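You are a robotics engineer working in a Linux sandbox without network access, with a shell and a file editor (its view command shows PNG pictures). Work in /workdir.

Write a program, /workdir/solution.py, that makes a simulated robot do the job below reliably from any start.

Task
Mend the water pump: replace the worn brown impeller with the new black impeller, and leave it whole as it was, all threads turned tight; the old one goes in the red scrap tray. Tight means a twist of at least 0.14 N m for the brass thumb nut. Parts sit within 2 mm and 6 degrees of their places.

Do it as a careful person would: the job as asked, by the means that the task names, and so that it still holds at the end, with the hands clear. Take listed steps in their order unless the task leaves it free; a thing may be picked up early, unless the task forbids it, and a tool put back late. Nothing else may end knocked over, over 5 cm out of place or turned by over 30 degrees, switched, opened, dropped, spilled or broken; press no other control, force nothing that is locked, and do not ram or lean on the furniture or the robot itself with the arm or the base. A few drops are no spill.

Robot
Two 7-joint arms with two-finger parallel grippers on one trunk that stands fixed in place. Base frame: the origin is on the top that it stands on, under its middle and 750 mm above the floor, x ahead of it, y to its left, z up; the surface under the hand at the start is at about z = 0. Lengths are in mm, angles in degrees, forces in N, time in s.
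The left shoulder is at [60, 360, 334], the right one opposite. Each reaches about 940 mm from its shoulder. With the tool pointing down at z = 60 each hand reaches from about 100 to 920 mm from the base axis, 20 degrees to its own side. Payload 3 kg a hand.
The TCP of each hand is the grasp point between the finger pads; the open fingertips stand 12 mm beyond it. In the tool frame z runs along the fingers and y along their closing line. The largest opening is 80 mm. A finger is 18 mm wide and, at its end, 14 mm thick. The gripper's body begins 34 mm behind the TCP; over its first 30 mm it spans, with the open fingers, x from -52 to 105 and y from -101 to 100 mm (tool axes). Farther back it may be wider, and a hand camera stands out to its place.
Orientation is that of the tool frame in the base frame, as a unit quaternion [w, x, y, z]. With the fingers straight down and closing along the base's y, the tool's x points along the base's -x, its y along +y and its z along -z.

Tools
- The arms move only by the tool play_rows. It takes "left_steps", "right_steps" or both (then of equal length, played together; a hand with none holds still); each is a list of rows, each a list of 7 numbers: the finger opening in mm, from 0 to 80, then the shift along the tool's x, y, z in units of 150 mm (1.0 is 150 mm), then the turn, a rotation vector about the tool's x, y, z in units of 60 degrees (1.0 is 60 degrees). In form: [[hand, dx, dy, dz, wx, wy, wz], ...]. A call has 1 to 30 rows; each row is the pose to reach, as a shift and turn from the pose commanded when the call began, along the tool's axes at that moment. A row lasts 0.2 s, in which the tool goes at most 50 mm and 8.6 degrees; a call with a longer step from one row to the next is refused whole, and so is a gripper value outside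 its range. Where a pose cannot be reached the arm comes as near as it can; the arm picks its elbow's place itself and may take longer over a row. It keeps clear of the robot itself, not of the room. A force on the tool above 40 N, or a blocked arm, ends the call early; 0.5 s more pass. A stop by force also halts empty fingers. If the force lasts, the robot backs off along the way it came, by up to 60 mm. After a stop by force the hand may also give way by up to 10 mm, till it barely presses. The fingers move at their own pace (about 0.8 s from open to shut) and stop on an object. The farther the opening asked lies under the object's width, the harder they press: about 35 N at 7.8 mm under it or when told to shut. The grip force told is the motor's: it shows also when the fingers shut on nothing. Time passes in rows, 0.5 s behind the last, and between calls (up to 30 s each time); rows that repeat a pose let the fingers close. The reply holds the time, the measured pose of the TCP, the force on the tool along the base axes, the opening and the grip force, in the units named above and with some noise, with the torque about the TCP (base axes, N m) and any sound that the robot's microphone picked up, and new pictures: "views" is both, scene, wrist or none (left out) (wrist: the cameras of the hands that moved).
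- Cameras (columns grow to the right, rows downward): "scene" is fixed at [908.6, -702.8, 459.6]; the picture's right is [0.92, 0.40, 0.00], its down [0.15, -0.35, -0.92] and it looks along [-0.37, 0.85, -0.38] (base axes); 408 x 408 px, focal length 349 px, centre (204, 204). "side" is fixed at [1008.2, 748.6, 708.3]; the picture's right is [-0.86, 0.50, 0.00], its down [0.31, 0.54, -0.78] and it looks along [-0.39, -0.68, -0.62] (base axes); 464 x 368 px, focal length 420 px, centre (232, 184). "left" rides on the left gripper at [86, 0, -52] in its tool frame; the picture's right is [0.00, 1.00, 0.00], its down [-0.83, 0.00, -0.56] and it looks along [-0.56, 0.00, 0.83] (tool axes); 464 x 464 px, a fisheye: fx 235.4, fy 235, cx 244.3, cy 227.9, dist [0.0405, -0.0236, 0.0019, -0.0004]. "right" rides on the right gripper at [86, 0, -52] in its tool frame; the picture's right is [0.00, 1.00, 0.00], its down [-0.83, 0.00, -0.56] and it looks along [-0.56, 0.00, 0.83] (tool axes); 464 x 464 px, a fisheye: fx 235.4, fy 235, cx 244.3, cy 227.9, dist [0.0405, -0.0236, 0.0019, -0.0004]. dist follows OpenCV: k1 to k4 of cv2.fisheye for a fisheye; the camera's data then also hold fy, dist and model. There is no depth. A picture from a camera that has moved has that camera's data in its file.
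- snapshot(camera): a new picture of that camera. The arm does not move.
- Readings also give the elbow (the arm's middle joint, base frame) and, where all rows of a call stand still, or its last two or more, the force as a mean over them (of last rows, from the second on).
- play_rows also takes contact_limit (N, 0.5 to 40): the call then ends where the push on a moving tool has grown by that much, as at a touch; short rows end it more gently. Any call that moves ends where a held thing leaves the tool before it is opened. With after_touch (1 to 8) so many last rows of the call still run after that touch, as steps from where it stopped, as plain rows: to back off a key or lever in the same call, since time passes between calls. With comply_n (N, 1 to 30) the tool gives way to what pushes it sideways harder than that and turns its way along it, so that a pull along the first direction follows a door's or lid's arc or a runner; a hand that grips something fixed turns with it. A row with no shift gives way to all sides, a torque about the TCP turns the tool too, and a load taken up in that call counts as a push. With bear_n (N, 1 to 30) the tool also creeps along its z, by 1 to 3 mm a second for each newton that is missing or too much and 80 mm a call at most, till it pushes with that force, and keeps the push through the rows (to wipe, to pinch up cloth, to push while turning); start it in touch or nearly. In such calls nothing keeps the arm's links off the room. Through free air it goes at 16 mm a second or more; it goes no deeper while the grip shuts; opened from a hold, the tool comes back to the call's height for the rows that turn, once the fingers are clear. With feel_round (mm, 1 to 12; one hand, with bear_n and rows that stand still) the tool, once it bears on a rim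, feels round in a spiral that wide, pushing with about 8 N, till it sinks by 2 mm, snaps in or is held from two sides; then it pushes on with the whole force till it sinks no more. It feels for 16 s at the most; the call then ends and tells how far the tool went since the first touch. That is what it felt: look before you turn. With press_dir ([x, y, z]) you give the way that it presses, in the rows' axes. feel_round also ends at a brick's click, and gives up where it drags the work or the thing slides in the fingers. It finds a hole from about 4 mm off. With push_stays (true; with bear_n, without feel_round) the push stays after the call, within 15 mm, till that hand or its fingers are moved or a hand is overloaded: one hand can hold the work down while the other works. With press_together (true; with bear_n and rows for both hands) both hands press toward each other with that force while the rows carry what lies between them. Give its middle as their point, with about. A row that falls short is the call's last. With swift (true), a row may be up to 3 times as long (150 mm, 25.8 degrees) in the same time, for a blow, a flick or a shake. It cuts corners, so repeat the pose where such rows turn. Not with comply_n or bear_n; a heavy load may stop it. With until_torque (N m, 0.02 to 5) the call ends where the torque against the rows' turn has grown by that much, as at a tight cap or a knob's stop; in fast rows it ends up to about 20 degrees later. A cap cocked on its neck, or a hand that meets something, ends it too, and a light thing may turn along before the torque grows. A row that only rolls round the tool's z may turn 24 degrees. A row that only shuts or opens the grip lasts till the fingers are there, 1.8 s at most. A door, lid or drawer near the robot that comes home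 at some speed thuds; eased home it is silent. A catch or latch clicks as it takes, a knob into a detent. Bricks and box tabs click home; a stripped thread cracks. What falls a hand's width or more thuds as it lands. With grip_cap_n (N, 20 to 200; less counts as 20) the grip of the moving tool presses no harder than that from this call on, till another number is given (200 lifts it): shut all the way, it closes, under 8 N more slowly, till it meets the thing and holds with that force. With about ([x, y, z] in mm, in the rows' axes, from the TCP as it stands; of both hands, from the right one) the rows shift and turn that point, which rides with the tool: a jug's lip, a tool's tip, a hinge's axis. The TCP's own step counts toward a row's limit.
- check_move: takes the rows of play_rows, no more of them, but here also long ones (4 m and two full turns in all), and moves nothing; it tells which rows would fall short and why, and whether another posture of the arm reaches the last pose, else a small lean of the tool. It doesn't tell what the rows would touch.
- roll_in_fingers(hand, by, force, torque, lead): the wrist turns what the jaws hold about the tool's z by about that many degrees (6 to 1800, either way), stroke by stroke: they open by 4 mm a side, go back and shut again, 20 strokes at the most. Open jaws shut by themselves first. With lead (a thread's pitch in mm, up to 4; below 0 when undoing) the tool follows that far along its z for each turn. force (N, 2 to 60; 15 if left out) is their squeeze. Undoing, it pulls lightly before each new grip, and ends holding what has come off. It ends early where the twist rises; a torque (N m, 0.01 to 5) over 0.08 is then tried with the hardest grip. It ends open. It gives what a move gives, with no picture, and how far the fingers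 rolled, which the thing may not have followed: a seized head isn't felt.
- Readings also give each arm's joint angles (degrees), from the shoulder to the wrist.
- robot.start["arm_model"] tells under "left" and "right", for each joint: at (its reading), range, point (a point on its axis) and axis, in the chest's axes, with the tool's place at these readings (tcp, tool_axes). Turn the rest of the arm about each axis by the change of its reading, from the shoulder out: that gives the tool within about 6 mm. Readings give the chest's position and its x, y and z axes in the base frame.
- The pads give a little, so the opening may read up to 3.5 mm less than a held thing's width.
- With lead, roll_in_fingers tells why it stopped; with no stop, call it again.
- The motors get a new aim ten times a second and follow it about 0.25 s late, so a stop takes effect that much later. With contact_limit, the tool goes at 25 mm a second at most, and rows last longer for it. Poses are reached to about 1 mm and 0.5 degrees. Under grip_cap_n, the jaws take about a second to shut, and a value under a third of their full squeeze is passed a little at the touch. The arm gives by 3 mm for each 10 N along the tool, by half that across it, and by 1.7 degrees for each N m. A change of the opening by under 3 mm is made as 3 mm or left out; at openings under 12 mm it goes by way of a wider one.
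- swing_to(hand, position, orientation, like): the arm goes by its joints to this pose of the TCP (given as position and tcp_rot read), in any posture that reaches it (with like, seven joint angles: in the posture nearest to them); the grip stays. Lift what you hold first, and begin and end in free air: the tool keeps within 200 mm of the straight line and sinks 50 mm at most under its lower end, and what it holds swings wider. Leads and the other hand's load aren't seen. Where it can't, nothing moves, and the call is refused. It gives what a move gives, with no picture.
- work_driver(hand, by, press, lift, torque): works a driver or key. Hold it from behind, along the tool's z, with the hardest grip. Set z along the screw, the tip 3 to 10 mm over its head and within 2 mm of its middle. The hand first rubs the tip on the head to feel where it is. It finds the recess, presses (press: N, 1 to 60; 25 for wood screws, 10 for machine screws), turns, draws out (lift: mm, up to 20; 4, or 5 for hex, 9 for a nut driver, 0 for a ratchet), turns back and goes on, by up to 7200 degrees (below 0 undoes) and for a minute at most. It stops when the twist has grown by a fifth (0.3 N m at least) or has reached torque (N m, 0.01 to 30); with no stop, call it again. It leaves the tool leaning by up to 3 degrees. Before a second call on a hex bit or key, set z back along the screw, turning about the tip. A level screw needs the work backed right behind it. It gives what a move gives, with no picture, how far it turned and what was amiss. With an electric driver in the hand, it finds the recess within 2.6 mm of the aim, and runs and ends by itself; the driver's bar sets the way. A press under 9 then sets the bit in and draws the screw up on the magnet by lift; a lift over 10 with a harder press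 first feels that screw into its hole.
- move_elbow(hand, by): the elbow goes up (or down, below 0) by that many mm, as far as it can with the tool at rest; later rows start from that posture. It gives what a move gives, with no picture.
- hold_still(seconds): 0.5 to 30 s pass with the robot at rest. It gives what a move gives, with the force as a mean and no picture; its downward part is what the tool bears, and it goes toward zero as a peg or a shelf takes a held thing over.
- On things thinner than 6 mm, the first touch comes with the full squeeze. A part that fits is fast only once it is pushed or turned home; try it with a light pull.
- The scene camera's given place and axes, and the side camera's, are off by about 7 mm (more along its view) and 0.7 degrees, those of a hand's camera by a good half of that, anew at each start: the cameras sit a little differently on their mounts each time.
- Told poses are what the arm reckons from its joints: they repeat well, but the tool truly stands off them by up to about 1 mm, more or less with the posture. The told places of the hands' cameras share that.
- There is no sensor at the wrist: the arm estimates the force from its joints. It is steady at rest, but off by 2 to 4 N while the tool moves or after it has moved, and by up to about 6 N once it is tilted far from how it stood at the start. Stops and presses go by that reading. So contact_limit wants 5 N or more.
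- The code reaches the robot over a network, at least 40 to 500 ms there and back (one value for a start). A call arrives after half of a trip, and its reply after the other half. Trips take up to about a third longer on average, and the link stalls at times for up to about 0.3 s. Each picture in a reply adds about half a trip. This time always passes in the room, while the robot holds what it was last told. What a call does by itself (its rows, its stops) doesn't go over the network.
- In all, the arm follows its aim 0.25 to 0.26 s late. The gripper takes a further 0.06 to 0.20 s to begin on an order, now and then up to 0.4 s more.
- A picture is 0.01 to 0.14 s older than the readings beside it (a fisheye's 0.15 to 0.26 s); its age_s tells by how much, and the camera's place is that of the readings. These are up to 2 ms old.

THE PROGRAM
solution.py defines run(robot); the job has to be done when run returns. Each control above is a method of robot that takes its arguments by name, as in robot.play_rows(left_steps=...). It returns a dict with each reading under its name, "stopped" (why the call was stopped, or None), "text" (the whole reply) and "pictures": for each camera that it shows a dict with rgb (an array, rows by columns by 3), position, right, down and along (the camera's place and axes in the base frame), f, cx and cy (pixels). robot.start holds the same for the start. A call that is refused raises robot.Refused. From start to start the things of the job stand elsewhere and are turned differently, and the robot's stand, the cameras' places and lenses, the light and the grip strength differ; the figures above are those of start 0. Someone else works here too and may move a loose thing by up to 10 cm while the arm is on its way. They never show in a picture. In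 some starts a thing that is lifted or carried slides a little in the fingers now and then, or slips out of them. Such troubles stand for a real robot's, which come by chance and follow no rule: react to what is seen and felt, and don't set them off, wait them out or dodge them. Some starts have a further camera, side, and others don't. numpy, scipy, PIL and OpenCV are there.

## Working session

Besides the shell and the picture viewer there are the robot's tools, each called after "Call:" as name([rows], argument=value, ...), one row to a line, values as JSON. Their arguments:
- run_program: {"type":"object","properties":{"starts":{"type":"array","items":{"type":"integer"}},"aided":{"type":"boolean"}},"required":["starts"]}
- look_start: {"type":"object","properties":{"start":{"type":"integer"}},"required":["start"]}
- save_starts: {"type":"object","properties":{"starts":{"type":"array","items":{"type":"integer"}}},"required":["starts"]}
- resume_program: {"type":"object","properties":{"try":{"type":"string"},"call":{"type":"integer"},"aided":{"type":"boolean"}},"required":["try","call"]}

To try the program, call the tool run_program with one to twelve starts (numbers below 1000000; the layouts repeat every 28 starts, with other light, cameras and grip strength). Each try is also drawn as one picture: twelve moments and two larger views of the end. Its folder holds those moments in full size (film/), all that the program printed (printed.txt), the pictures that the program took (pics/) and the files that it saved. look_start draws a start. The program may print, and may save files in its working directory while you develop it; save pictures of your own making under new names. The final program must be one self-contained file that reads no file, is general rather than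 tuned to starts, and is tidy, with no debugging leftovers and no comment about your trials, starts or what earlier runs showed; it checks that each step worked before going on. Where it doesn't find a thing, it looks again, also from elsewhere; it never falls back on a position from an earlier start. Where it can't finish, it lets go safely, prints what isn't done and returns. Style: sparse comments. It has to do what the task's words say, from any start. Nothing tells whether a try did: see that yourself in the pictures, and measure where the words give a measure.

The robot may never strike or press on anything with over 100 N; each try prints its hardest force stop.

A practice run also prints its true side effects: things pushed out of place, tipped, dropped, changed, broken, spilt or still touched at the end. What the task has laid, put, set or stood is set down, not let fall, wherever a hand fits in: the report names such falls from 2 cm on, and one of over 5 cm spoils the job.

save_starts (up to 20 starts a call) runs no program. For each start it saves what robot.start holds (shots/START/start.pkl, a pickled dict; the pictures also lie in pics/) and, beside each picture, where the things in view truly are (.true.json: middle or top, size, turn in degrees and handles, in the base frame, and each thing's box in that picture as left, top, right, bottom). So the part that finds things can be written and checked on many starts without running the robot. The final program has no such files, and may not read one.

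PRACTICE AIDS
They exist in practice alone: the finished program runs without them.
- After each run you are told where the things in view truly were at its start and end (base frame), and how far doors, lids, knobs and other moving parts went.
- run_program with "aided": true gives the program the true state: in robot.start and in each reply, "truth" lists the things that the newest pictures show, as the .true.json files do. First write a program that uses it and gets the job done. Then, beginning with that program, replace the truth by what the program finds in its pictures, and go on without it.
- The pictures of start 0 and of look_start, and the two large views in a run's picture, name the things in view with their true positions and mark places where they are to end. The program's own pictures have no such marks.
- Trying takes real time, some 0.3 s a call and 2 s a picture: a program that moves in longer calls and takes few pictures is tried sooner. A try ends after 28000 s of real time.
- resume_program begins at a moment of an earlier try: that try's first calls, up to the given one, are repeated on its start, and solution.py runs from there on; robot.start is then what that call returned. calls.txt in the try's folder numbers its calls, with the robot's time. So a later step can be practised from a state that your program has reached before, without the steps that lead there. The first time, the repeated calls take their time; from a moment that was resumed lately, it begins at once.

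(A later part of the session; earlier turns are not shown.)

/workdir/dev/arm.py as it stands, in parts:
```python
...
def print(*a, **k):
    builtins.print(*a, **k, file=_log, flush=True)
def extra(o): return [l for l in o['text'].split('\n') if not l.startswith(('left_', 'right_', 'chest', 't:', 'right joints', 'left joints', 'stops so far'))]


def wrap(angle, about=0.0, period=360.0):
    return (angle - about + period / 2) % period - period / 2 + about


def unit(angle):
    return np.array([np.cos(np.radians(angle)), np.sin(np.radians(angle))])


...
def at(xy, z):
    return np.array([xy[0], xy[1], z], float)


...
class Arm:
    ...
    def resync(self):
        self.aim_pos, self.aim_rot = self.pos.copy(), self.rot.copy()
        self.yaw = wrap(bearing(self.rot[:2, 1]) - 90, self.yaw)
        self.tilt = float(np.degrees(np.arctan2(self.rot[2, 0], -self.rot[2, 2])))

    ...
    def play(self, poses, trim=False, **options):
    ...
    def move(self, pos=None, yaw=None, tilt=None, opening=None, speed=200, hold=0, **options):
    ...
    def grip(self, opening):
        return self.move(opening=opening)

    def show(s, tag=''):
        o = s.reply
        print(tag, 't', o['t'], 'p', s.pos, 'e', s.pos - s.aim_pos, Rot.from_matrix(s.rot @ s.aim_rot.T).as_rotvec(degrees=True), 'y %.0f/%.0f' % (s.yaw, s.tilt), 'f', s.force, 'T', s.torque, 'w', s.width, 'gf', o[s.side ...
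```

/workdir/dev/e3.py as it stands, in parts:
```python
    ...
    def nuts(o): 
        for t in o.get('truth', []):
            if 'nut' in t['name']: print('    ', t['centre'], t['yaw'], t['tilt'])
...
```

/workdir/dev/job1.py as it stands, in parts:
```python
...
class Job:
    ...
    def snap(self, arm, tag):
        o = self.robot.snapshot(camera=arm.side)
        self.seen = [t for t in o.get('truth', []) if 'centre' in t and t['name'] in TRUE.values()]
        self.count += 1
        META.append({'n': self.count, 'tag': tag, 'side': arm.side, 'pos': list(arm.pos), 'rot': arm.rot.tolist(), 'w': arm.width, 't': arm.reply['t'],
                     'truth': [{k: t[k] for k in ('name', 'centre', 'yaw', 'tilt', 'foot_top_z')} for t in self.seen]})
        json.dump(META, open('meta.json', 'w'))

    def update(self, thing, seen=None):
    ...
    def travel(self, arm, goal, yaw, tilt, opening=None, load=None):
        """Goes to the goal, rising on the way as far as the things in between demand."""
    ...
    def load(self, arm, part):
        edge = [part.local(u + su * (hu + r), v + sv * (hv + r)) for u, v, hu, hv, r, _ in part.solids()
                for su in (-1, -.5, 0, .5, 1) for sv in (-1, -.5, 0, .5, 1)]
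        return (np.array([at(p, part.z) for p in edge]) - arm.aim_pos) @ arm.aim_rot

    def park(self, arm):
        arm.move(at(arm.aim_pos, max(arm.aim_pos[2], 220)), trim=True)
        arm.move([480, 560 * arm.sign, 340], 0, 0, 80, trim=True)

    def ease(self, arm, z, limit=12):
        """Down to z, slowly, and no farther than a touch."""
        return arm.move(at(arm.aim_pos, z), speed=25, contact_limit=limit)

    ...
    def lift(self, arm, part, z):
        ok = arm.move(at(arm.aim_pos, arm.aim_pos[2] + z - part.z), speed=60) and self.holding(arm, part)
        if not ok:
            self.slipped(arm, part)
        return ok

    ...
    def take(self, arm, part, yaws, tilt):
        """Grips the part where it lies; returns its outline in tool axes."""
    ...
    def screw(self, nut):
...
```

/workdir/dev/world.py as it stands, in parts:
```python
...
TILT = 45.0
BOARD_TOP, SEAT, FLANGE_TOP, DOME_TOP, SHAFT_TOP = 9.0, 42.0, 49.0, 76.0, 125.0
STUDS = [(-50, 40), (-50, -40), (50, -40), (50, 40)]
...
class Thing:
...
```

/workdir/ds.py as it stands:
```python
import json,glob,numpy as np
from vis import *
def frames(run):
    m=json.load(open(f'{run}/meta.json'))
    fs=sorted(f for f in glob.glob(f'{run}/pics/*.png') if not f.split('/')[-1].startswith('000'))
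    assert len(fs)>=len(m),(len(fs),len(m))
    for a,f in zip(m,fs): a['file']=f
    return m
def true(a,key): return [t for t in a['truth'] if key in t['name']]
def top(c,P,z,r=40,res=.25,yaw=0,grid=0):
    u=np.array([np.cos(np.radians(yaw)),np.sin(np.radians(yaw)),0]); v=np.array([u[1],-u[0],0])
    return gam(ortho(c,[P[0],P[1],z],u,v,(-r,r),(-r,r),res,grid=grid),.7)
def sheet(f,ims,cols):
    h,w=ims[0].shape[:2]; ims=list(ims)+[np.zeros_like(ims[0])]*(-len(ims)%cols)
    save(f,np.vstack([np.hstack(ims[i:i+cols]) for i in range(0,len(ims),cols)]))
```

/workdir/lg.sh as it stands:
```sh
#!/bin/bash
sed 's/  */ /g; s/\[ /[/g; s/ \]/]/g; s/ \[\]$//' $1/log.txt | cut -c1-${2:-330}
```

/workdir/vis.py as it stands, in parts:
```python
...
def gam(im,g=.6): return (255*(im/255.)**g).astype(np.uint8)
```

Call:
run_program(starts=[31,32,33,36], aided=true)

```text
start 31: the program ran to its end; ended at 624 s after 333 calls; force stops 0; side effects: none; picture: runs/015_start31/film.png
truly, at the start (base frame, mm): water pump base middle [458.0, 127.0, 63.0], turned 46.0 degrees; black impeller middle [691.0, -207.0, 20.0], turned -74.0 degrees; cream pump housing middle [458.0, 127.0, 59.0], turned 46.0 degrees; blue slinger ring middle [458.0, 127.0, 81.0], turned 46.0 degrees; brass thumb nut middle [394.0, 119.0, 59.0], turned 46.0 degrees; brass thumb nut middle [464.0, 190.0, 59.0], turned 46.0 degrees; brass thumb nut middle [452.0, 63.0, 59.0], turned 46.0 degrees; brass thumb nut middle [522.0, 135.0, 59.0], turned 46.0 degrees; red scrap tray top [543.0, 355.0, 4.0], turned 92.0 degrees; new part board middle [657.0, -195.0, 11.0], turned 88.0 degrees; pump board middle [445.0, -200.0, 5.0], turned 90.0 degrees; red scrap tray middle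 [543.0, 355.0, 15.0], turned 92.0 degrees
truly, at the end (base frame, mm): water pump base middle [458.0, 127.0, 63.0], turned 46.0 degrees; black impeller middle [458.0, 127.0, 53.0], turned -12.0 degrees; cream pump housing middle [458.0, 127.0, 59.0], turned 46.0 degrees; blue slinger ring middle [503.0, -245.0, 14.0], turned -15.0 degrees; brass thumb nut middle [535.0, -295.0, 19.0], turned 6.0 degrees; brass thumb nut middle [384.0, -295.0, 19.0], turned 120.0 degrees; brass thumb nut middle [485.0, -295.0, 19.0], turned -100.0 degrees; brass thumb nut middle [435.0, -195.0, 19.0], turned -46.0 degrees; worn brown impeller middle [544.0, 355.0, 15.0], turned 58.0 degrees; red scrap tray top [543.0, 355.0, 4.0], turned 92.0 degrees; pump board middle [445.0, -200.0, 5.0], turned 90.0 degrees; new part board middle [656.0, -196.0, 11.0], turned 88.0 degrees; used spark plug middle [426.0, 745.0, 45.0], turned 0.0 degrees; used spark plug middle [390.0, 745.0, 45.0], turned 0.0 degrees; spark plug block middle [426.0, 745.0, 15.0], turned 0.0 degrees; red scrap tray middle [543.0, 355.0, 15.0], turned 92.0 degrees
truly, parts that move: trolling motor tiller turns from -35 (shut) to 35 (open) degrees: -35 at the start, -35 to -35 on the way, -35 at the end
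ot take ' + part.name)
<run_path>.Lost: could not take ring

start 32: the program ran to its end; ended at 521 s after 339 calls; force stops 0; side effects: none; picture: runs/015_start32/film.png
truly, at the start (base frame, mm): water pump base middle [546.0, 16.0, 63.0], turned 163.0 degrees; black impeller middle [696.0, -263.0, 20.0], turned 24.0 degrees; cream pump housing middle [546.0, 16.0, 59.0], turned 163.0 degrees; blue slinger ring middle [546.0, 16.0, 81.0], turned 163.0 degrees; brass thumb nut middle [582.0, -36.0, 59.0], turned 163.0 degrees; brass thumb nut middle [486.0, -8.0, 59.0], turned 163.0 degrees; brass thumb nut middle [605.0, 40.0, 59.0], turned 163.0 degrees; brass thumb nut middle [510.0, 69.0, 59.0], turned 163.0 degrees; red scrap tray top [542.0, 287.0, 4.0], turned 92.0 degrees; red scrap tray middle [542.0, 287.0, 15.0], turned 92.0 degrees; new part board middle [645.0, -295.0, 11.0], turned 90.0 degrees; pump board middle [445.0, -300.0, 5.0], turned 90.0 degrees
truly, at the end (base frame, mm): water pump base middle [546.0, 16.0, 63.0], turned 163.0 degrees; black impeller middle [546.0, 16.0, 53.0], turned -16.0 degrees; cream pump housing middle [546.0, 16.0, 59.0], turned 163.0 degrees; blue slinger ring middle [503.0, -345.0, 14.0], turned -180.0 degrees; brass thumb nut middle [535.0, -395.0, 19.0], turned 111.0 degrees; brass thumb nut middle [386.0, -397.0, 19.0], turned 22.0 degrees; brass thumb nut middle [485.0, -396.0, 19.0], turned -92.0 degrees; brass thumb nut middle [435.0, -395.0, 19.0], turned 156.0 degrees; worn brown impeller middle [542.0, 287.0, 15.0], turned -122.0 degrees; red scrap tray top [542.0, 287.0, 4.0], turned 92.0 degrees; pump board middle [445.0, -300.0, 5.0], turned 90.0 degrees; new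 part board middle [645.0, -296.0, 11.0], turned 90.0 degrees; used spark plug middle [426.0, 645.0, 45.0], turned 0.0 degrees; used spark plug middle [390.0, 645.0, 45.0], turned 0.0 degrees; spark plug block middle [426.0, 645.0, 15.0], turned 0.0 degrees; plug tester hood middle [182.0, 750.0, 127.0], turned to -0.0 degrees (shut 0.0, open 100.0)
truly, parts that move: plug tester hood turns from 0 (shut) to 100 (open) degrees: -0 at the start, -0 to -0 on the way, -0 at the end
ot take ' + part.name)
<run_path>.Lost: could not take ring

start 33: the program ran to its end; ended at 590 s after 335 calls; force stops 0; side effects: none; picture: runs/015_start33/film.png
truly, at the start (base frame, mm): water pump base middle [517.0, 7.0, 63.0], turned 102.0 degrees; black impeller middle [709.0, -291.0, 20.0], turned -85.0 degrees; cream pump housing middle [517.0, 7.0, 59.0], turned 102.0 degrees; blue slinger ring middle [517.0, 7.0, 81.0], turned 102.0 degrees; brass thumb nut middle [489.0, -51.0, 59.0], turned 102.0 degrees; brass thumb nut middle [467.0, 47.0, 59.0], turned 102.0 degrees; brass thumb nut middle [567.0, -33.0, 59.0], turned 102.0 degrees; brass thumb nut middle [545.0, 64.0, 59.0], turned 102.0 degrees; red scrap tray top [552.0, 231.0, 4.0], turned 89.0 degrees; red scrap tray middle [552.0, 231.0, 15.0], turned 89.0 degrees; new part board middle [662.0, -334.0, 11.0], turned 84.0 degrees; pump board middle [445.0, -350.0, 5.0], turned 90.0 degrees
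truly, at the end (base frame, mm): water pump base middle [517.0, 7.0, 63.0], turned 102.0 degrees; black impeller middle [517.0, 7.0, 53.0], turned 38.0 degrees; cream pump housing middle [517.0, 7.0, 59.0], turned 102.0 degrees; blue slinger ring middle [504.0, -385.0, 14.0], turned 0.0 degrees; brass thumb nut middle [535.0, -444.0, 19.0], turned -137.0 degrees; brass thumb nut middle [384.0, -444.0, 19.0], turned -21.0 degrees; brass thumb nut middle [486.0, -444.0, 19.0], turned 141.0 degrees; brass thumb nut middle [436.0, -444.0, 19.0], turned 172.0 degrees; worn brown impeller middle [552.0, 231.0, 15.0], turned 59.0 degrees; red scrap tray top [552.0, 231.0, 4.0], turned 89.0 degrees; pump board middle [445.0, -350.0, 5.0], turned 90.0 degrees; new part board middle [662.0, -333.0, 11.0], turned 84.0 degrees; used spark plug middle [426.0, 595.0, 45.0], turned 0.0 degrees; used spark plug middle [390.0, 595.0, 45.0], turned 0.0 degrees; spark plug block middle [426.0, 595.0, 15.0], turned 0.0 degrees; invoice pad middle [480.0, 750.0, 4.0], turned 90.0 degrees
truly, parts that move: plug tester hood turns from 0 (shut) to 100 (open) degrees: -0 at the start, -0 to -0 on the way, -0 at the end; spark plug tester test key slides from 0 (shut) to 2 (open) mm: -0 at the start, -0 to -0 on the way, -0 at the end
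ot take ' + part.name)
<run_path>.Lost: could not take ring

start 36: the program ran to its end; ended at 518 s after 326 calls; force stops 0; side effects: none; picture: runs/015_start36/film.png
truly, at the start (base frame, mm): water pump base middle [440.0, -27.0, 63.0], turned 131.0 degrees; black impeller middle [599.0, -242.0, 18.0], turned 33.0 degrees; cream pump housing middle [440.0, -27.0, 59.0], turned 131.0 degrees; blue slinger ring middle [440.0, -27.0, 81.0], turned 131.0 degrees; brass thumb nut middle [442.0, -91.0, 59.0], turned 131.0 degrees; brass thumb nut middle [377.0, -15.0, 59.0], turned 131.0 degrees; brass thumb nut middle [503.0, -39.0, 59.0], turned 131.0 degrees; brass thumb nut middle [438.0, 37.0, 59.0], turned 131.0 degrees; red scrap tray top [560.0, 315.0, 4.0], turned 88.0 degrees; red scrap tray middle [560.0, 315.0, 15.0], turned 88.0 degrees; new part board middle [652.0, -307.0, 11.0], turned 88.0 degrees; pump board middle [445.0, -300.0, 5.0], turned 90.0 degrees
truly, at the end (base frame, mm): water pump base middle [440.0, -28.0, 63.0], turned 130.0 degrees; black impeller middle [440.0, -28.0, 53.0], turned -169.0 degrees; cream pump housing middle [440.0, -27.0, 59.0], turned 130.0 degrees; blue slinger ring middle [505.0, -345.0, 14.0], turned 3.0 degrees; brass thumb nut middle [535.0, -395.0, 19.0], turned -179.0 degrees; brass thumb nut middle [386.0, -394.0, 19.0], turned 69.0 degrees; brass thumb nut middle [485.0, -395.0, 19.0], turned 69.0 degrees; brass thumb nut middle [436.0, -395.0, 19.0], turned 113.0 degrees; worn brown impeller middle [560.0, 315.0, 15.0], turned 57.0 degrees; red scrap tray top [560.0, 315.0, 4.0], turned 88.0 degrees; pump board middle [445.0, -300.0, 5.0], turned 90.0 degrees;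 new part board middle [654.0, -305.0, 11.0], turned 85.0 degrees; used spark plug middle [426.0, 645.0, 45.0], turned 0.0 degrees; used spark plug middle [390.0, 645.0, 45.0], turned 0.0 degrees; spark plug block middle [426.0, 645.0, 15.0], turned 0.0 degrees; plug tester hood middle [182.0, 750.0, 127.0], turned to -0.0 degrees (shut 0.0, open 100.0)
truly, parts that move: plug tester hood turns from 0 (shut) to 100 (open) degrees: -0 at the start, -0 to -0 on the way, -0 at the end; spark plug tester test key slides from 0 (shut) to 2 (open) mm: -0 at the start, -0 to -0 on the way, -0 at the end
ot take ' + part.name)
<run_path>.Lost: could not take ring
```

```bash
cd /workdir; for n in 32; do ./lg.sh runs/015_start$n 170 | sed 's/ q \[.*//' | tail -48; done; for n in 31 33 36; do echo == $n; ./lg.sh runs/015_start$n 150 | grep -E 'SLIP|MOVED|fitted|held off|now|!|lies' | cut -c1-130; done
```

```text
 pulled [0. 0.1] 55.0 -172
 spun [0. 0.1] 55.0 -103
 pull 284.4 1 [0.7 -0.6 -0.6] [-0.9 0.9 -0.9]
 put nut t 293.0 p [385.4 -396.2 29.1] e [0. 0. 0.] [0. 0. 0.] y 0/0 f [-0.7 0.2 0.1] T [-0.11 -0.11 0.07] w 19.8 gf 38.5
 took ring t 303.0 p [547.3 15.3 92.6] e [-0.21 -0.26 0.1] [0.29 0.04 -0.06] y -17/45 f [-2. -0.7 1.1] T [-0.13 -0.23 -0.19] w 31.0 gf 39.4
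 put ring t 312.7 p [506.1 -345.2 26.1] e [-0.25 0.1 1.6] [0.11 0.18 -0.04] y 0/45 f [-5.1 0.1 5.2] T [-0.23 -0.48 0.07] w 31.0 gf 38.7
 took housing t 322.6 p [546.9 15.5 72.9] e [0.09 -0.06 -0.1] [0.04 -0.18 0.03] y -17/45 f [-1. -0.6 0.9] T [-0.24 -0.16 0.04] w 59.8 gf 39.0
 put housing t 332.5 p [397.4 -314.1 40.5] e [0.3 0.9 1.5] [0.11 0.03 -0.04] y 0/45 f [-2. -1.2 5.7] T [-0.38 -0.11 0.13] w 59.8 gf 39.3
 took cup t 343.2 p [547.2 14.9 59.2] e [0.19 -0.31 0.2] [-0.06 -0.16 0.08] y -17/45 f [-2.4 0.3 1.2] T [-0.25 -0.34 -0.09] w 53.3 gf 39.1
 spot cup (45, 38) [50. 40.]
 put cup t 351.5 p [497.7 -259.8 26.8] e [0.5 -0.15 1.8] [-0.04 0.03 -0.11] y 0/45 f [-4.1 -1.7 6.1] T [-0.29 -0.43 -0.09] w 53.3 gf 39.2
 took worn impeller t 361.0 p [547.6 15.2 59.] e [0.28 -0.39 0.] [0.09 -0.16 -0.35] y -15/45 f [-2.2 -0.1 0.5] T [-0.25 -0.31 -0.11] w 46.8 gf 39.0
 spot worn impeller (-40, 88) [-40. 90.]
 put worn impeller t 369.5 p [406.9 -210.4 26.3] e [-0.1 -0.25 1.3] [-0.04 0.03 -0.11] y 0/45 f [-3.7 -2.2 6.] T [-0.06 -0.42 -0.06] w 46.8 gf 38.9
 took worn impeller t 397.4 p [405.1 -211.1 26.7] e [0.05 -0.95 0.7] [0. 0. -0.08] y -59/0 f [0. -0.5 0.4] T [0.02 0.23 0.08] w 31.7 gf 32.2
 put worn impeller t 405.7 p [541.9 286.8 21.7] e [0. 0. 0.] [0. 0. 0.] y 0/0 f [0.8 -1.5 0.6] T [0.19 0.14 0.05] w 31.7 gf 32.1
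 took new impeller t 419.2 p [696.4 -264. 25.9] e [0.31 -0.01 -0.1] [0.11 0.03 0.02] y 26/0 f [-1.8 -0.5 1.1] T [-0.01 -0.31 0.07] w 32.0 gf 38.7
 spot new impeller (-40, 88) [-40. 90.]
 put new impeller t 427.6 p [405.3 -209.6 25.7] e [0. 0. 0.] [0. 0. 0.] y -0/0 f [-2.1 -0.4 -0.4] T [0. -0.21 -0.02] w 31.7 gf 38.3
 took new impeller t 436.3 p [407.6 -210.7 26.2] e [0.3 -0.32 0.2] [0.18 -0.23 0.04] y 1/45 f [-2. -0.4 1.5] T [-0.21 -0.33 0.02] w 31.3 gf 36.7
 held off [-1. 0.] 0.0 -148.0 0
 fitted new impeller short -0.4 t 446.8 p [548.2 15.5 58.6] e [-0.6 0.2 1.6] [0.04 -0.12 -0.01] y -15/45 f [-4.8 -1.9 6.4] T [-0.24 -0.48 -0.18] w 46.8 gf 39.4
 now [0. 0.] 42.0 -148.0 0
 took cup t 457.3 p [498.5 -259.7 25.7] e [0.15 0.15 -0.3] [-0.02 -0.23 0.26] y 0/45 f [-3.5 -1.8 0.9] T [-0.1 -0.46 -0.14] w 53.3 gf 39.0
 held off [0. 1.] 0.0 0.0 0
 fitted cup short -0.8 t 469.0 p [548.8 14.3 58.2] e [0.41 -0.67 1.2] [-0.06 -0.01 -0.29] y -17/45 f [-2.2 -1.5 2.4] T [-0.08 -0.28 -0.21] w 53.3 gf 39.5
 now [0. -1.] 42.0 -1.0 0
 took housing t 479.2 p [397.9 -313.9 40.3] e [-0.3 0.25 0.3] [0. 0.03 0.] y -0/45 f [-1.8 -1.3 1.1] T [-0.13 -0.36 -0.15] w 59.8 gf 39.2
 held off [0. 0.] -1.0 0.0 0
 fitted housing short 23.7 t 489.3 p [547.9 15.6 96.7] e [0. 0. 0.] [0. 0. 0.] y -17/45 f [-3.1 -0.5 -1.2] T [-0.14 -0.39 0.01] w 59.8 gf 39.2
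 now [0. 0.] 42.0 0.0 0
 took ring t 499.1 p [506.6 -344.5 25.4] e [0.3 0.3 -0.1] [-0.17 -0.23 0.19] y -0/45 f [-2. -0.3 1.9] T [-0.09 -0.45 -0.02] w 25.6 gf 39.5
 took ring t 506.1 p [506. -345. 25.1] e [0. 0.25 -0.4] [0.04 0.03 0.11] y -0/45 f [-1.8 -0.8 1.3] T [-0.11 -0.29 -0.01] w 25.9 gf 35.9
 took ring t 512.5 p [506.1 -344.8 25.6] e [-0.15 0.25 0.1] [0.04 0.03 0.11] y -0/45 f [-2.9 -2. 1.4] T [0. -0.43 -0.12] w 25.6 gf 38.7
 took ring t 519.5 p [506. -345.3 25.6] e [-0.05 -0.5 0.1] [-0.09 -0.33 -0.21] y -0/45 f [-1.7 -0.7 0.9] T [-0.01 -0.38 -0.01] w 25.6 gf 39.0
Traceback (most recent call last):
 File "solution.py", line 533, in run
 try: Job(robot).work()
 ~~~~~~~~~~~~~~~^^
 File "solution.py", line 524, in work
 for part in (cup, housing, ring): self.fit(part, part.grip_yaw)
 ~~~~~~~~^^^^^^^^^^^^^^^^^^^^^
 File "solution.py", line 374, in fit
 load = self.take(arm, part, yaws, TILT)
 File "solution.py", line 342, in take
 raise Lost('could not take ' + part.name)
<run_path>.Lost: could not take ring

== 31
 held off [0. 1.] 0.0 -27.0 1
 fitted new impeller short 79.4 t 523.3 p [459.1 127.2 138.4] e [0. 0. 0.] [0. 0. 0.] y 48/45 f [-0.3 2.4 -2.9] T [-0.54 -0.15 -0.
 now [0. 0.] 42.0 -26.0 0
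 held off [-1. 0.] 0.0 0.0 0
 fitted cup short -0.4 t 549.0 p [460.8 128.8 58.6] e [0.35 -0.06 1.6] [-0.02 -0.18 -0.08] y 46/45 f [0.4 2.3 -0.5] T [-0.47 0. -0
 now [1. 0.] 42.0 0.0 0
 held off [0. -1.] 0.0 -1.0 0
 fitted housing short -0.4 t 578.0 p [459.9 129. 72.6] e [0.38 -0.11 1.6] [0.19 0.07 0.06] y 46/45 f [-3.2 -3.4 1.9] T [-0.22 0.03
 now [0. 0.] 42.0 0.0 0
== 33
 ! 361.9 ['stopped in row 6 (right hand): the held thing left the tool; the commanded pose is now the measured one'] [516.7 8.5 12
 SLIP cup t 361.9 p [516.7 8.5 126.2] e [0. 0. 0.] [0. 0. 0.] y 102/45 f [-1. 2. 0.4] T [-0.52 0.13 -0.22] w 13.7 gf 40.9 q [14 49
 lies at [518. 6.] 42.0 103.0 0 pump [517. 7.]
 held off [0. 0.] -5.0 -26.0 1
 fitted new impeller short 86.7 t 495.9 p [516.7 8.8 145.7] e [0. 0. 0.] [0. 0. 0.] y 104/45 f [0.1 1.8 1.4] T [-0.51 0.05 -0.03] 
 now [0. -1.] 42.0 -32.0 0
 held off [0. -1.] -1.0 1.0 0
 fitted cup short 0.1 t 520.9 p [517.3 9. 59.1] e [0.7 -0.76 2.1] [-0.06 0.16 0.05] y 102/45 f [-0.8 -0.6 6.5] T [-0.42 0.12 0.] w
 now [1. 0.] 42.0 1.0 0
 held off [0. 0.] 1.0 0.0 0
 fitted housing short -1.1 t 548.5 p [517.2 8.2 71.9] e [0.05 -0.25 0.9] [-0.18 0.01 -0.06] y 102/45 f [-0.5 1. 1.7] T [-0.46 0. 0
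 now [0. 0.] 42.0 0.0 0
== 36
 MOVED new impeller [390. -210.] [393.0, -209.0, 20.0] 60.0 0
 held off [1. -1.] 0.0 92.0 1
 fitted new impeller short -0.2 t 439.0 p [438. -25.7 58.8] e [0. 0. 0.] [0. 0. 0.] y 132/45 f [-3.5 0.1 -0.3] T [0.18 -0.21 0.41]
 now [0. 1.] 42.0 93.0 0
 held off [-2. 0.] 0.0 1.0 0
 fitted cup short 21.3 t 462.2 p [439.3 -26.6 80.3] e [0. 0. 0.] [0. 0. 0.] y 130/45 f [-1.4 -1.7 -0.7] T [0.44 -0.18 0.08] w 53.3
 now [0. 0.] 42.0 1.0 0
 held off [0. 0.] 0.0 0.0 0
 fitted housing short -0.7 t 485.1 p [438.6 -25.9 72.3] e [0. 0. 0.] [0. 0. 0.] y 130/45 f [-1.3 -0.2 0.1] T [-0.03 -0.07 0.3] w 5
 now [0. 1.] 42.0 0.0 0
```

```bash
cd /workdir; sed -n '258,282p' runs/015_start32/calls.txt | cut -c1-150; python3 - <<'E'
from ds import *
ims=[]
for r in (31,33,32,36):
    m=frames(f'runs/015_start{r}')
    for a in m:
        if a['tag'] in('over new impeller','entered new impeller'):
            c=load(a['file']); ims.append(cv2.resize(gam(c['rgb'][250:410,165:325],.6),None,fx=2,fy=2,interpolation=cv2.INTER_CUBIC)); print(r,a['tag'],a['w'],np.round(a['pos'],1))
sheet('tmp/a.png',ims,4)
E
```

```text
258 434.4 s play_rows
259 436.3 s play_rows
260 437.3 s play_rows
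261 439.5 s play_rows
262 440.4 s play_rows
263 440.5 s snapshot
264 441.3 s play_rows
265 442.7 s play_rows
266 442.7 s snapshot
267 446.8 s play_rows
268 448.3 s play_rows
269 449.5 s play_rows
270 449.5 s snapshot
271 449.7 s check_move
272 450.7 s play_rows
273 452.8 s play_rows
274 452.9 s snapshot
275 453.9 s play_rows
276 455.6 s play_rows
277 457.3 s play_rows
278 458.2 s play_rows
279 461.2 s play_rows
280 462.9 s play_rows
281 462.9 s snapshot
282 463.7 s play_rows
31 over new impeller 31.5 [458.9 128.7 149.9]
31 entered new impeller 45.0 [458.8 128.4 139.8]
33 over new impeller 30.8 [516.7   8.8 150.7]
33 entered new impeller 30.8 [516.6   8.8 146.1]
32 over new impeller 31.3 [547.3  15.4 150. ]
32 entered new impeller 41.8 [548.8  15.3 140.9]
36 over new impeller 31.0 [439.4 -26.9 149.7]
36 entered new impeller 43.2 [438.1 -24.8 140.7]
```

View /workdir/tmp/a.png

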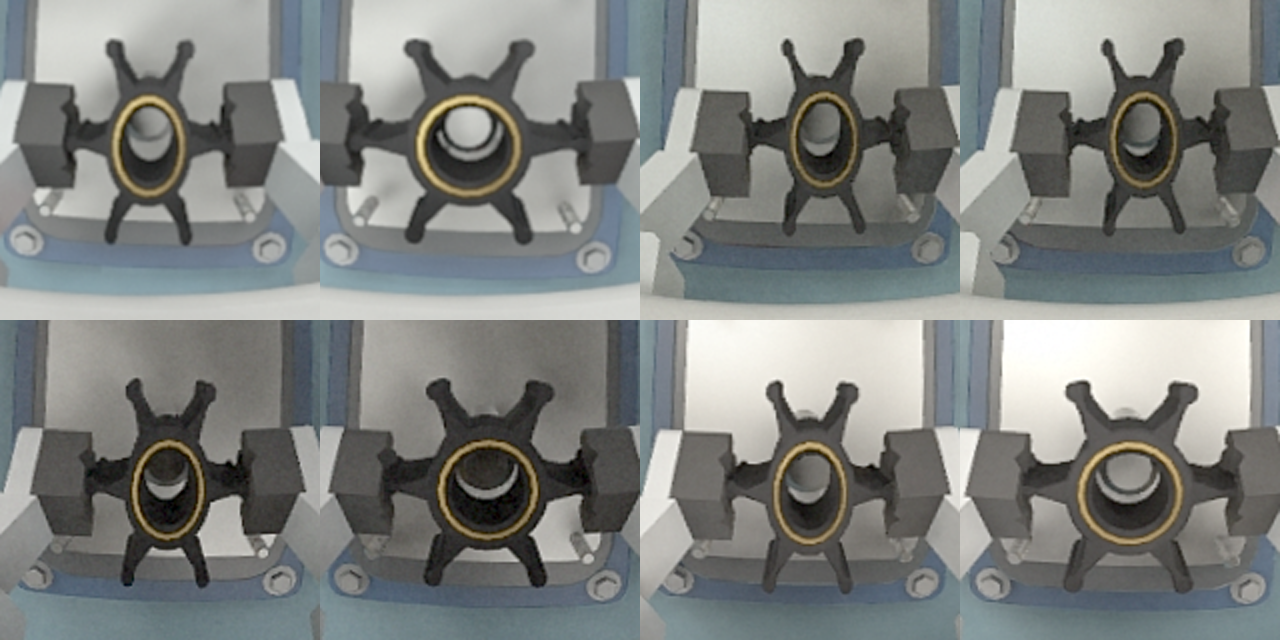

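```bash
cd /workdir; cat > dev/e11.py <<'E'

def thread(job, arm, z_end):
    for attempt in range(4):
        job.ease(arm, z_end - 2, 10)
        print('     eased', round(arm.pos[2] - z_end, 1), arm.force, arm.width, arm.reply['t'])
        if arm.pos[2] < z_end + 2: return True
        p0 = arm.pos.copy()
        arm.play([(arm.aim_pos, arm.yaw, arm.tilt, arm.opening)] * 3, bear_n=10, feel_round=3, press_dir=[float(v) for v in -arm.aim_rot[2]])
        print('     felt', arm.pos - p0, round(arm.pos[2] - z_end, 1), arm.force, arm.reply['t'], [e[:250] for e in extra(arm.reply)])
        arm.resync()
        if arm.pos[2] < z_end + 2: return True
    return False


def run(robot):
    import traceback
    try: exp(robot)
    except Exception: print(traceback.format_exc())


def exp(robot):
    job = Job(robot); arm = job.right
    job.pump = Thing('pump', (546, 16), 0, 163); job.board = Thing('pump board', (445, -300), 0, 0)
    new, cup, housing, ring = Thing('new impeller', (546, 16), 133, 0), Thing('cup', (496, -260), 9), Thing('housing', (396, -314), 9, 180), Thing('ring', (503, -345), 9)
    job.nuts = [Thing('nut', (x, -395), 9) for x in (535, 485, 435, 385)]
    for n, s in zip(job.nuts, STUDS): n.stud = s
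    job.things = [job.pump, job.board, cup, housing, ring] + job.nuts
    arm.yaw = wrap(arm.yaw); arm.opening = 0
    job.holding = lambda a, p: True
    for part, light, trials in ((new, 45, [(0, 0, 0), (2.5, 0, 0), (0, 2.5, 0)]), (cup, 0, [(1.5, 0, 0), (0, -2.5, 0)]),
                                (housing, 0, [(1.5, 0, 0), (0, -2.5, 0), (0, 0, 1.5), (0, 0, -3), (0, 0, 0)]), (ring, 29.5, [(0, 0, 0), (2.5, 0, 0), (0, 2.5, 0)])):
        top = SHAFT_TOP + 8 + part.kind.hold
        if part is not new:
            load = job.take(arm, part, lambda: [0], TILT); job.lift(arm, part, 30)
            job.travel(arm, at(job.pump.xy + 2 * unit(-17), top), -17, TILT, load=load)
        if light:
            for o in (light - 6, light):
                arm.grip(o); arm.move(hold=2); arm.show('  relaxed')
        for dx, dy, dyaw in trials:
            arm.move(at(arm.aim_pos, top), speed=60, hold=1, trim=True)
            job.snap(arm, 'over ' + part.name); job.update(job.pump); part.xy = arm.pos[:2]; job.update(part)
            print(part.name, (dx, dy, dyaw), 'held off', part.xy - job.pump.xy, part.z - SHAFT_TOP - 8, wrap(part.yaw - job.pump.yaw), part.tip, job.pump.xy, job.pump.yaw)
            turn = dyaw - wrap(part.yaw - job.pump.yaw) if part is housing else 0
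            arm.move(at(arm.aim_pos[:2] + job.pump.xy - part.xy + [dx, dy], top), arm.yaw + turn, 45, speed=40, trim=True)
            thread(job, arm, part.kind.seat + top - part.z)
        job.things.append(part)
        arm.grip(part.kind.opening); arm.move(at(arm.aim_pos, arm.aim_pos[2] + 45), speed=80, trim=True)
        job.snap(arm, 'fitted ' + part.name); job.update(part); job.update(job.pump)
        print('  now', part.xy - job.pump.xy, part.z, wrap(part.yaw - job.pump.yaw), part.tip)
    for nut in job.nuts[::-1]: job.screw(nut)
    job.travel(arm, at(job.pump.xy, 200), 0, 30); job.snap(arm, 'final')
    job.park(arm)
E
cat dev/arm.py dev/world.py dev/job1.py dev/e11.py > solution.py; python3 -m py_compile solution.py
```

```text
(no output)
```

Call:
resume_program(try="015_start32", call=262, aided=true)

```text
start 32: the program ran to its end; ended at 1465 s after 527 calls; force stops 1, the hardest at 40 N; side effects: none; picture: runs/016_start32/film.png
truly, at the start (base frame, mm): water pump base middle [546.0, 16.0, 63.0], turned 163.0 degrees; black impeller middle [696.0, -263.0, 20.0], turned 24.0 degrees; cream pump housing middle [546.0, 16.0, 59.0], turned 163.0 degrees; blue slinger ring middle [546.0, 16.0, 81.0], turned 163.0 degrees; brass thumb nut middle [582.0, -36.0, 59.0], turned 163.0 degrees; brass thumb nut middle [486.0, -8.0, 59.0], turned 163.0 degrees; brass thumb nut middle [605.0, 40.0, 59.0], turned 163.0 degrees; brass thumb nut middle [510.0, 69.0, 59.0], turned 163.0 degrees; red scrap tray top [542.0, 287.0, 4.0], turned 92.0 degrees; red scrap tray middle [542.0, 287.0, 15.0], turned 92.0 degrees; new part board middle [645.0, -295.0, 11.0], turned 90.0 degrees; pump board middle [445.0, -300.0, 5.0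], turned 90.0 degrees
truly, at the end (base frame, mm): water pump base middle [529.0, 22.0, 63.0], turned 164.0 degrees; black impeller middle [529.0, 21.0, 53.0], turned -14.0 degrees; cream pump housing middle [530.0, 22.0, 58.0], turned 163.0 degrees; blue slinger ring middle [548.0, 99.0, 16.0], turned 135.0 degrees; brass thumb nut middle [566.0, -31.0, 59.0], turned 76.0 degrees; brass thumb nut middle [470.0, -3.0, 59.0], turned 41.0 degrees; brass thumb nut middle [589.0, 46.0, 59.0], turned -70.0 degrees; brass thumb nut middle [493.0, 74.0, 59.0], turned -148.0 degrees; worn brown impeller middle [542.0, 287.0, 15.0], turned -122.0 degrees; red scrap tray top [542.0, 287.0, 4.0], turned 92.0 degrees; used spark plug middle [426.0, 645.0, 45.0], turned 0.0 degrees; used spark plug middle [390.0, 645.0, 45.0], turned 0.0 degrees; spark plug block middle [426.0, 645.0, 15.0], turned 0.0 degrees; plug tester hood middle [182.0, 750.0, 127.0], turned to -0.0 degrees (shut 0.0, open 100.0); invoice pad middle [480.0, 800.0, 4.0], turned 90.0 degrees; spark plug tester test key middle [266.0, 772.0, 50.0], slid to -0.0 (shut 0.0, open 2.0)
truly, parts that move: plug tester hood turns from 0 (shut) to 100 (open) degrees: -0 at the start, -0 to -0 on the way, -0 at the end; spark plug tester test key slides from 0 (shut) to 2 (open) mm: -0 at the start, -0 to -0 on the way, -0 at the end
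```

```bash
cd /workdir; ./lg.sh runs/016_start32 300 | sed 's/ q \[.*//' | grep -v '^ ! .*contact' | cut -c1-260
```

```text
 relaxed t 443.1 p [547.7 15.4 149.8] e [0.4 -0.1 -0.3] [-0.01 0. -0.] y -15/45 f [-1.6 -0.9 -0.3] T [-0.12 -0.19 -0.07] w 46.4 gf 36.7
 relaxed t 445.5 p [547.7 15.4 149.7] e [0.4 -0.1 -0.4] [-0.01 0. -0.] y -15/45 f [-1.6 -1. -0.3] T [-0.12 -0.2 -0.08] w 47.2 gf 9.9
new impeller (0, 0, 0) held off [-1. 0.] -11.0 -147.0 1 [546. 16.] 163.0
 eased -1.0 [-3.3 -0.7 3.5] 47.2 451.2
new impeller (2.5, 0, 0) held off [0. 0.] -11.0 -147.0 1 [546. 16.] 163.0
 eased 69.4 [-1.4 -2.5 0.3] 47.2 455.7
 ! 462.0 ['the right tool went since the first touch: [-1.6, 0.4, -6.1]', 'stopped in row 3 (right hand): it sank and bears again, or is held from two sides; the commanded pose is now t'] [549.4 15.3 133.5] [-1.8 -0.4 0.6]
 felt [-1.6 0.6 -5.9] 63.5 [-1.8 -0.4 0.6] 462.0 ['the right tool went since the first touch: [-1.6, 0.4, -6.1]', 'stopped in row 3 (right hand): it sank and bears again, or is held from two sides; the commanded pose is now the measured one']
 eased 61.9 [-3.2 -1.3 0.2] 47.2 463.1
 ! 469.1 ['the right tool went since the first touch: [-0.4, -0.4, -59.6]', 'stopped in row 3 (right hand): it sank and bears again, or is held from two sides; the commanded pose is now t'] [548.6 14.8 67.9] [-0.3 -1.9 1.9]
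 felt [-0.5 -0.4 -64.] -2.1 [-0.3 -1.9 1.9] 469.1 ['the right tool went since the first touch: [-0.4, -0.4, -59.6]', 'stopped in row 3 (right hand): it sank and bears again, or is held from two sides; the commanded pose is now the measured one']
 MOVED new impeller [548.1 15.1] [545.0, 16.0, 135.0] -15.0 0
new impeller (0, 2.5, 0) held off [-1. 0.] -9.0 -146.0 0 [546. 16.] 163.0
 eased 81.8 [-0.9 -1.4 0.7] 47.2 473.3
 ! 483.4 ['the right tool went since the first touch: [-1.0, -2.6, -79.9]'] [548.9 15.1 69.5] [-3. -1.2 -0.5]
 felt [-0.8 -2.2 -80.3] 1.5 [-3. -1.2 -0.5] 483.4 ['the right tool went since the first touch: [-1.0, -2.6, -79.9]']
 now [-1. -1.] 42.0 -146.0 0
 took cup t 493.6 p [498.6 -260.5 25.9] e [0.2 -0.35 -0.1] [0.04 -0.08 0.11] y 0/45 f [-3.1 -0.5 1.7] T [-0.02 -0.44 0.04] w 53.3 gf 38.8
cup (1.5, 0, 0) held off [-1. 0.] 0.0 0.0 0 [546. 16.] 163.0
 eased 57.2 [-3.6 -0.7 -0.4] 53.3 500.9
 ! 508.6 ['the right tool went since the first touch: [-0.3, -0.8, -20.6]', 'stopped in row 3 (right hand): it sank and bears again, or is held from two sides; the commanded pose is now t'] [548.8 14.6 58.6] [-1.8 -1.6 0.5]
 felt [-0.6 -0.9 -57.6] -0.4 [-1.8 -1.6 0.5] 508.6 ['the right tool went since the first touch: [-0.3, -0.8, -20.6]', 'stopped in row 3 (right hand): it sank and bears again, or is held from two sides; the commanded pose is now the measured one']
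cup (0, -2.5, 0) held off [0. -1.] 0.0 0.0 0 [546. 16.] 163.0
 eased -0.4 [-3.3 0. 4.8] 53.3 516.1
 now [0. -1.] 42.0 0.0 0
 took housing t 526.8 p [398.3 -313.9 39.8] e [0.35 0.35 -0.2] [-0.32 0.03 0.13] y 0/45 f [-3.4 -0.8 0.2] T [-0.26 -0.41 -0.06] w 59.8 gf 38.9
housing (1.5, 0, 0) held off [0. 1.] -1.0 0.0 0 [546. 16.] 163.0
 eased 52.1 [-1.9 -1. -1.7] 59.8 534.8
 ! 543.8 ['the right tool went since the first touch: [-1.7, -0.3, -25.0]', 'stopped in row 3 (right hand): it sank and bears again, or is held from two sides; the commanded pose is now t'] [547.4 14.9 72.4] [-2.1 -1.6 1.5]
 felt [-1.5 -0.5 -53.7] -1.6 [-2.1 -1.6 1.5] 543.8 ['the right tool went since the first touch: [-1.7, -0.3, -25.0]', 'stopped in row 3 (right hand): it sank and bears again, or is held from two sides; the commanded pose is now the measured one']
housing (0, -2.5, 0) held off [0. 0.] 0.0 0.0 0 [546. 16.] 163.0
 eased 54.1 [-3.3 -1.2 -0.7] 59.8 549.5
 ! 555.2 ['the right tool went since the first touch: [0.6, 1.0, -54.7]', 'stopped in row 3 (right hand): it sank and bears again, or is held from two sides; the commanded pose is now t'] [548.2 14.7 72.3] [-2.8 -1.4 -0.7]
 felt [0.9 1.4 -54.8] -0.7 [-2.8 -1.4 -0.7] 555.2 ['the right tool went since the first touch: [0.6, 1.0, -54.7]', 'stopped in row 3 (right hand): it sank and bears again, or is held from two sides; the commanded pose is now the measured one']
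housing (0, 0, 1.5) held off [-1. -1.] 0.0 0.0 0 [546. 16.] 163.0
 eased 24.4 [-1.9 -1.1 0.3] 59.8 562.2
 ! 568.0 ['the right tool went since the first touch: [-0.6, -0.5, -25.0]', 'stopped in row 3 (right hand): it sank and bears again, or is held from two sides; the commanded pose is now t'] [548.5 15.2 72.6] [-1.4 0.5 1.7]
 felt [-0.6 -0.2 -24.8] -0.4 [-1.4 0.5 1.7] 568.0 ['the right tool went since the first touch: [-0.6, -0.5, -25.0]', 'stopped in row 3 (right hand): it sank and bears again, or is held from two sides; the commanded pose is now the measured one']
housing (0, 0, -3) held off [0. 0.] 0.0 0.0 0 [546. 16.] 163.0
 eased 23.6 [-2. -1.8 -1.2] 59.8 574.9
 ! 585.3 ['the right tool went since the first touch: [-1.6, -1.0, -24.1]', 'stopped in row 3 (right hand): it sank and bears again, or is held from two sides; the commanded pose is now t'] [547.3 14.7 72.3] [-3.7 -0.6 0.5]
 felt [-0.7 -1.2 -24.3] -0.7 [-3.7 -0.6 0.5] 585.3 ['the right tool went since the first touch: [-1.6, -1.0, -24.1]', 'stopped in row 3 (right hand): it sank and bears again, or is held from two sides; the commanded pose is now the measured one']
housing (0, 0, 0) held off [0. -1.] 0.0 0.0 0 [545. 16.] 163.0
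 eased 24.4 [-2.4 -1.9 0.9] 59.8 592.2
 ! 596.9 ['the right tool went since the first touch: [0.3, -0.4, -25.0]', 'stopped in row 3 (right hand): it sank and bears again, or is held from two sides; the commanded pose is now t'] [548.1 15.7 72.2] [-2.3 -0.4 2.5]
 felt [0.5 -0.5 -25.2] -0.8 [-2.3 -0.4 2.5] 596.9 ['the right tool went since the first touch: [0.3, -0.4, -25.0]', 'stopped in row 3 (right hand): it sank and bears again, or is held from two sides; the commanded pose is now the measured one']
 now [1. 0.] 42.0 0.0 0
 took ring t 606.5 p [506.2 -345.2 26.1] e [0.05 -0.2 0.6] [-0.41 -0.08 -0.08] y 0/45 f [-3.3 -1.3 0.9] T [0. -0.35 -0.09] w 25.6 gf 39.1
 relaxed t 612.6 p [546.7 16.1 153.1] e [-0.16 0.39 -0.2] [-0.04 -0.06 0.08] y -17/45 f [-1.6 0.2 1.1] T [-0.26 -0.31 -0.1] w 27.7 gf 19.4
 relaxed t 615.0 p [546.7 16.1 153.] e [-0.16 0.39 -0.3] [-0.04 -0.06 0.08] y -17/45 f [-1.6 0.2 1.1] T [-0.26 -0.3 -0.09] w 29.9 gf 0.1
ring (0, 0, 0) held off [-1. 1.] -14.0 3.0 23 [545. 16.] 163.0
 eased 31.9 [-2.3 -1.5 0.] 29.9 618.3
 ! 635.5 ['the right tool went since the first touch: [2.0, 1.3, -46.9]'] [549.9 16.4 90.3] [-3.2 0.1 9.8]
 felt [2.4 1.3 -48.1] -16.2 [-3.2 0.1 9.8] 635.5 ['the right tool went since the first touch: [2.0, 1.3, -46.9]']
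 MOVED ring [548.9 14.7] [549.0, 28.0, 116.0] 159.0 78
ring (2.5, 0, 0) held off [4. 12.] -22.0 -4.0 78 [545. 16.] 163.0
 eased 34.4 [-2.5 -1.5 0.3] 29.9 639.4
 ! 646.7 ['the right tool went since the first touch: [4.7, 3.8, -49.4]', 'stopped in row 3 (right hand): it sank and bears again, or is held from two sides; the commanded pose is now t'] [552.5 7. 90.7] [-1.9 -0.4 1.3]
 felt [4.5 3. -58.2] -23.8 [-1.9 -0.4 1.3] 646.7 ['the right tool went since the first touch: [4.7, 3.8, -49.4]', 'stopped in row 3 (right hand): it sank and bears again, or is held from two sides; the commanded pose is now the measured one']
 MOVED ring [552.1 6.9] [550.0, 98.0, 15.0] 137.0 49
ring (0, 2.5, 0) held off [5. 82.] -123.0 -26.0 49 [545. 16.] 163.0
 eased -2.3 [-2.8 -1.2 0.9] 29.9 654.3
 now [5. 82.] 10.0 -26.0 49
 took nut t 662.9 p [386. -397.1 28.7] e [0.2 0.05 -0.3] [-0. 0. 0.11] y 0/0 f [-3.6 0. -0.8] T [-0.05 -0.41 0.02] w 19.8 gf 38.4
 held off [-0.3 -0.3] 0.0 0
 on stud t 670.5 p [486.2 -7.4 75.2] e [0. 0. 0.] [0. 0. 0.] y 54/-0 f [-2.9 -0.8 0.2] T [-0.01 -0.34 0.18] w 19.8 gf 39.0
 twist 729.3 0 [np.float64(0.0), 49.0, -117, np.float64(-0.01), 49.0, -119, np.float64(-0.02), 49.0, -119, np.float64(0.09), 49.0, -120, np.float64(0.12), 49.0, -120] 39.2
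 twist 763.1 1 [np.float64(-0.04), 49.0, -120, np.float64(0.03), 49.0, -121, np.float64(0.06), 49.0, -121, np.float64(0.02), 49.0, -121, np.float64(-0.04), 49.0, -121] 39.2
 twist 798.6 2 [np.float64(-0.12), 49.0, -122, np.float64(0.06), 49.0, -122, np.float64(0.13), 49.0, -122, np.float64(-0.11), 49.0, -122, np.float64(-0.05), 49.0, -123] 39.1
 twist 833.2 3 [np.float64(0.03), 49.0, -123, np.float64(0.03), 49.0, -123, np.float64(-0.13), 49.0, -123, np.float64(0.01), 49.0, -124, np.float64(0.22), 49.0, -124] 38.9
 took nut t 841.2 p [435.2 -394.7 29.7] e [0.05 0.35 0.7] [-0. -0.34 0.] y -0/0 f [-1.9 -1.5 0.5] T [0.07 -0.26 0.] w 19.8 gf 38.9
 held off [0.6 -0.5] -1.0 0
 on stud t 848.8 p [508.6 68.6 76.3] e [-0.15 0.15 2.3] [0.08 0.24 -0.21] y 91/0 f [-3.5 -1.1 4.8] T [-0.09 -0.22 0.06] w 19.8 gf 38.8
 twist 909.0 0 [np.float64(-0.21), 49.0, 60, np.float64(-0.14), 49.0, 57, np.float64(-0.17), 49.0, 53, np.float64(-0.19), 49.0, 53, np.float64(-0.07), 49.0, 53] 38.3
 twist 943.9 1 [np.float64(0.0), 49.0, 52, np.float64(-0.11), 49.0, 52, np.float64(-0.1), 49.0, 52, np.float64(-0.19), 49.0, 52, np.float64(-0.12), 49.0, 52] 39.0
 twist 979.4 2 [np.float64(-0.02), 49.0, 51, np.float64(-0.08), 49.0, 51, np.float64(-0.05), 49.0, 51, np.float64(-0.08), 49.0, 51, np.float64(-0.13), 49.0, 51] 38.7
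 twist 1016.2 3 [np.float64(-0.02), 49.0, 51, np.float64(-0.21), 49.0, 50, np.float64(-0.08), 49.0, 50, np.float64(-0.18), 49.0, 50, np.float64(-0.12), 49.0, 50] 38.9
 twist 1050.3 4 [np.float64(-0.06), 49.0, 50, np.float64(-0.19), 49.0, 50, np.float64(-0.14), 49.0, 50, np.float64(-0.04), 49.0, 50, np.float64(0.01), 49.0, 50] 39.6
 twist 1085.0 5 [np.float64(0.02), 49.0, 50, np.float64(-0.1), 49.0, 50, np.float64(-0.12), 49.0, 50, np.float64(-0.07), 49.0, 50, np.float64(-0.12), 49.0, 50] 38.9
 MOVED pump [544. 15.] [536.0, 19.0, 63.0] 164.0 0
 took nut t 1094.2 p [484.3 -396.1 29.3] e [-0.45 -0.35 0.3] [-0.11 0.11 0.] y -0/0 f [-1.8 1.2 0.5] T [-0.19 -0.3 0.02] w 21.2 gf 38.8
 held off [0.6 0.] 0.0 0
 on stud t 1101.5 p [594.6 43.4 75.7] e [-0.49 0.07 1.7] [-0.15 -0.21 -0.15] y 55/0 f [-3.6 -0.4 3.5] T [-0.05 -0.01 0.03] w 21.2 gf 38.9
 twist 1150.0 0 [np.float64(0.28), 49.0, 129, np.float64(0.15), 49.0, 129, np.float64(0.13), 49.0, 128] 39.0
 twist 1174.1 1 [np.float64(0.25), 49.0, 128, np.float64(0.28), 49.0, 128, np.float64(0.18), 49.0, 127] 38.4
 twist 1198.0 2 [np.float64(0.1), 49.0, 127, np.float64(0.16), 49.0, 127, np.float64(-0.02), 49.0, 127] 38.7
 twist 1223.0 3 [np.float64(0.09), 49.0, 126, np.float64(0.07), 49.0, 126, np.float64(0.15), 49.0, 126] 39.1
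 twist 1247.6 4 [np.float64(-0.1), 49.0, 126, np.float64(0.05), 49.0, 126, np.float64(0.04), 49.0, 126] 39.2
 twist 1272.4 5 [np.float64(-0.04), 49.0, 125, np.float64(-0.06), 49.0, 125, np.float64(0.05), 49.0, 125] 39.2
 took nut t 1281.0 p [535.4 -394.6 29.3] e [0.3 0.05 0.3] [-0.34 0. -0.11] y 0/0 f [-2.3 1.3 1.] T [-0.15 -0.29 0.07] w 19.8 gf 39.4
 held off [-0.1 0.] -1.0 0
 on stud t 1288.3 p [571.4 -33.6 75.8] e [0. 0. 0.] [0. 0. 0.] y -24/-0 f [-0.5 0.2 0.7] T [0.15 -0.12 0.05] w 19.8 gf 38.5
 twist 1336.1 0 [np.float64(0.0), 50.0, -23, np.float64(-0.03), 50.0, -58, np.float64(0.1), 49.0, -86] 38.3
 twist 1361.0 1 [np.float64(0.06), 49.0, -108, np.float64(0.05), 49.0, -109, np.float64(-0.05), 49.0, -109] 38.8
 twist 1384.5 2 [np.float64(-0.21), 49.0, -109, np.float64(-0.11), 49.0, -109, np.float64(0.06), 49.0, -110] 39.2
 ! 1407.7 ['stopped in row 13 (right hand): the held thing left the tool; the commanded pose is now the measured one'] [556.5 -22.5 71.2] [-1.7 0.2 0.5]
 twist 1409.0 3 [np.float64(0.28), 49.0, -110, np.float64(-0.11), 49.0, -110, np.float64(-0.04), 49.0, -108] 29.8
 ! 1413.5 ['stopped in row 15 (right hand): the force on the tool passed its limit at 40 N (the readings are from after th'] [559.2 -27.3 71.7] [-2.2 -2.6 1.6]
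 MOVED nut [573. -34.] [568.0, -32.0, 59.0] 79.0 0
 twist 1430.7 4 [np.float64(-0.01), 49.0, -84, np.float64(-0.09), 49.0, -98, np.float64(-0.03), 49.0, -106] 39.8
 MOVED nut [569. -32.] [566.0, -31.0, 59.0] 59.0 0
 twist 1456.7 5 [np.float64(0.02), 49.0, -104, np.float64(0.02), 49.0, -85, np.float64(-0.03), 49.0, -87] 39.4
 MOVED pump [535. 19.] [529.0, 22.0, 63.0] 164.0 0
```

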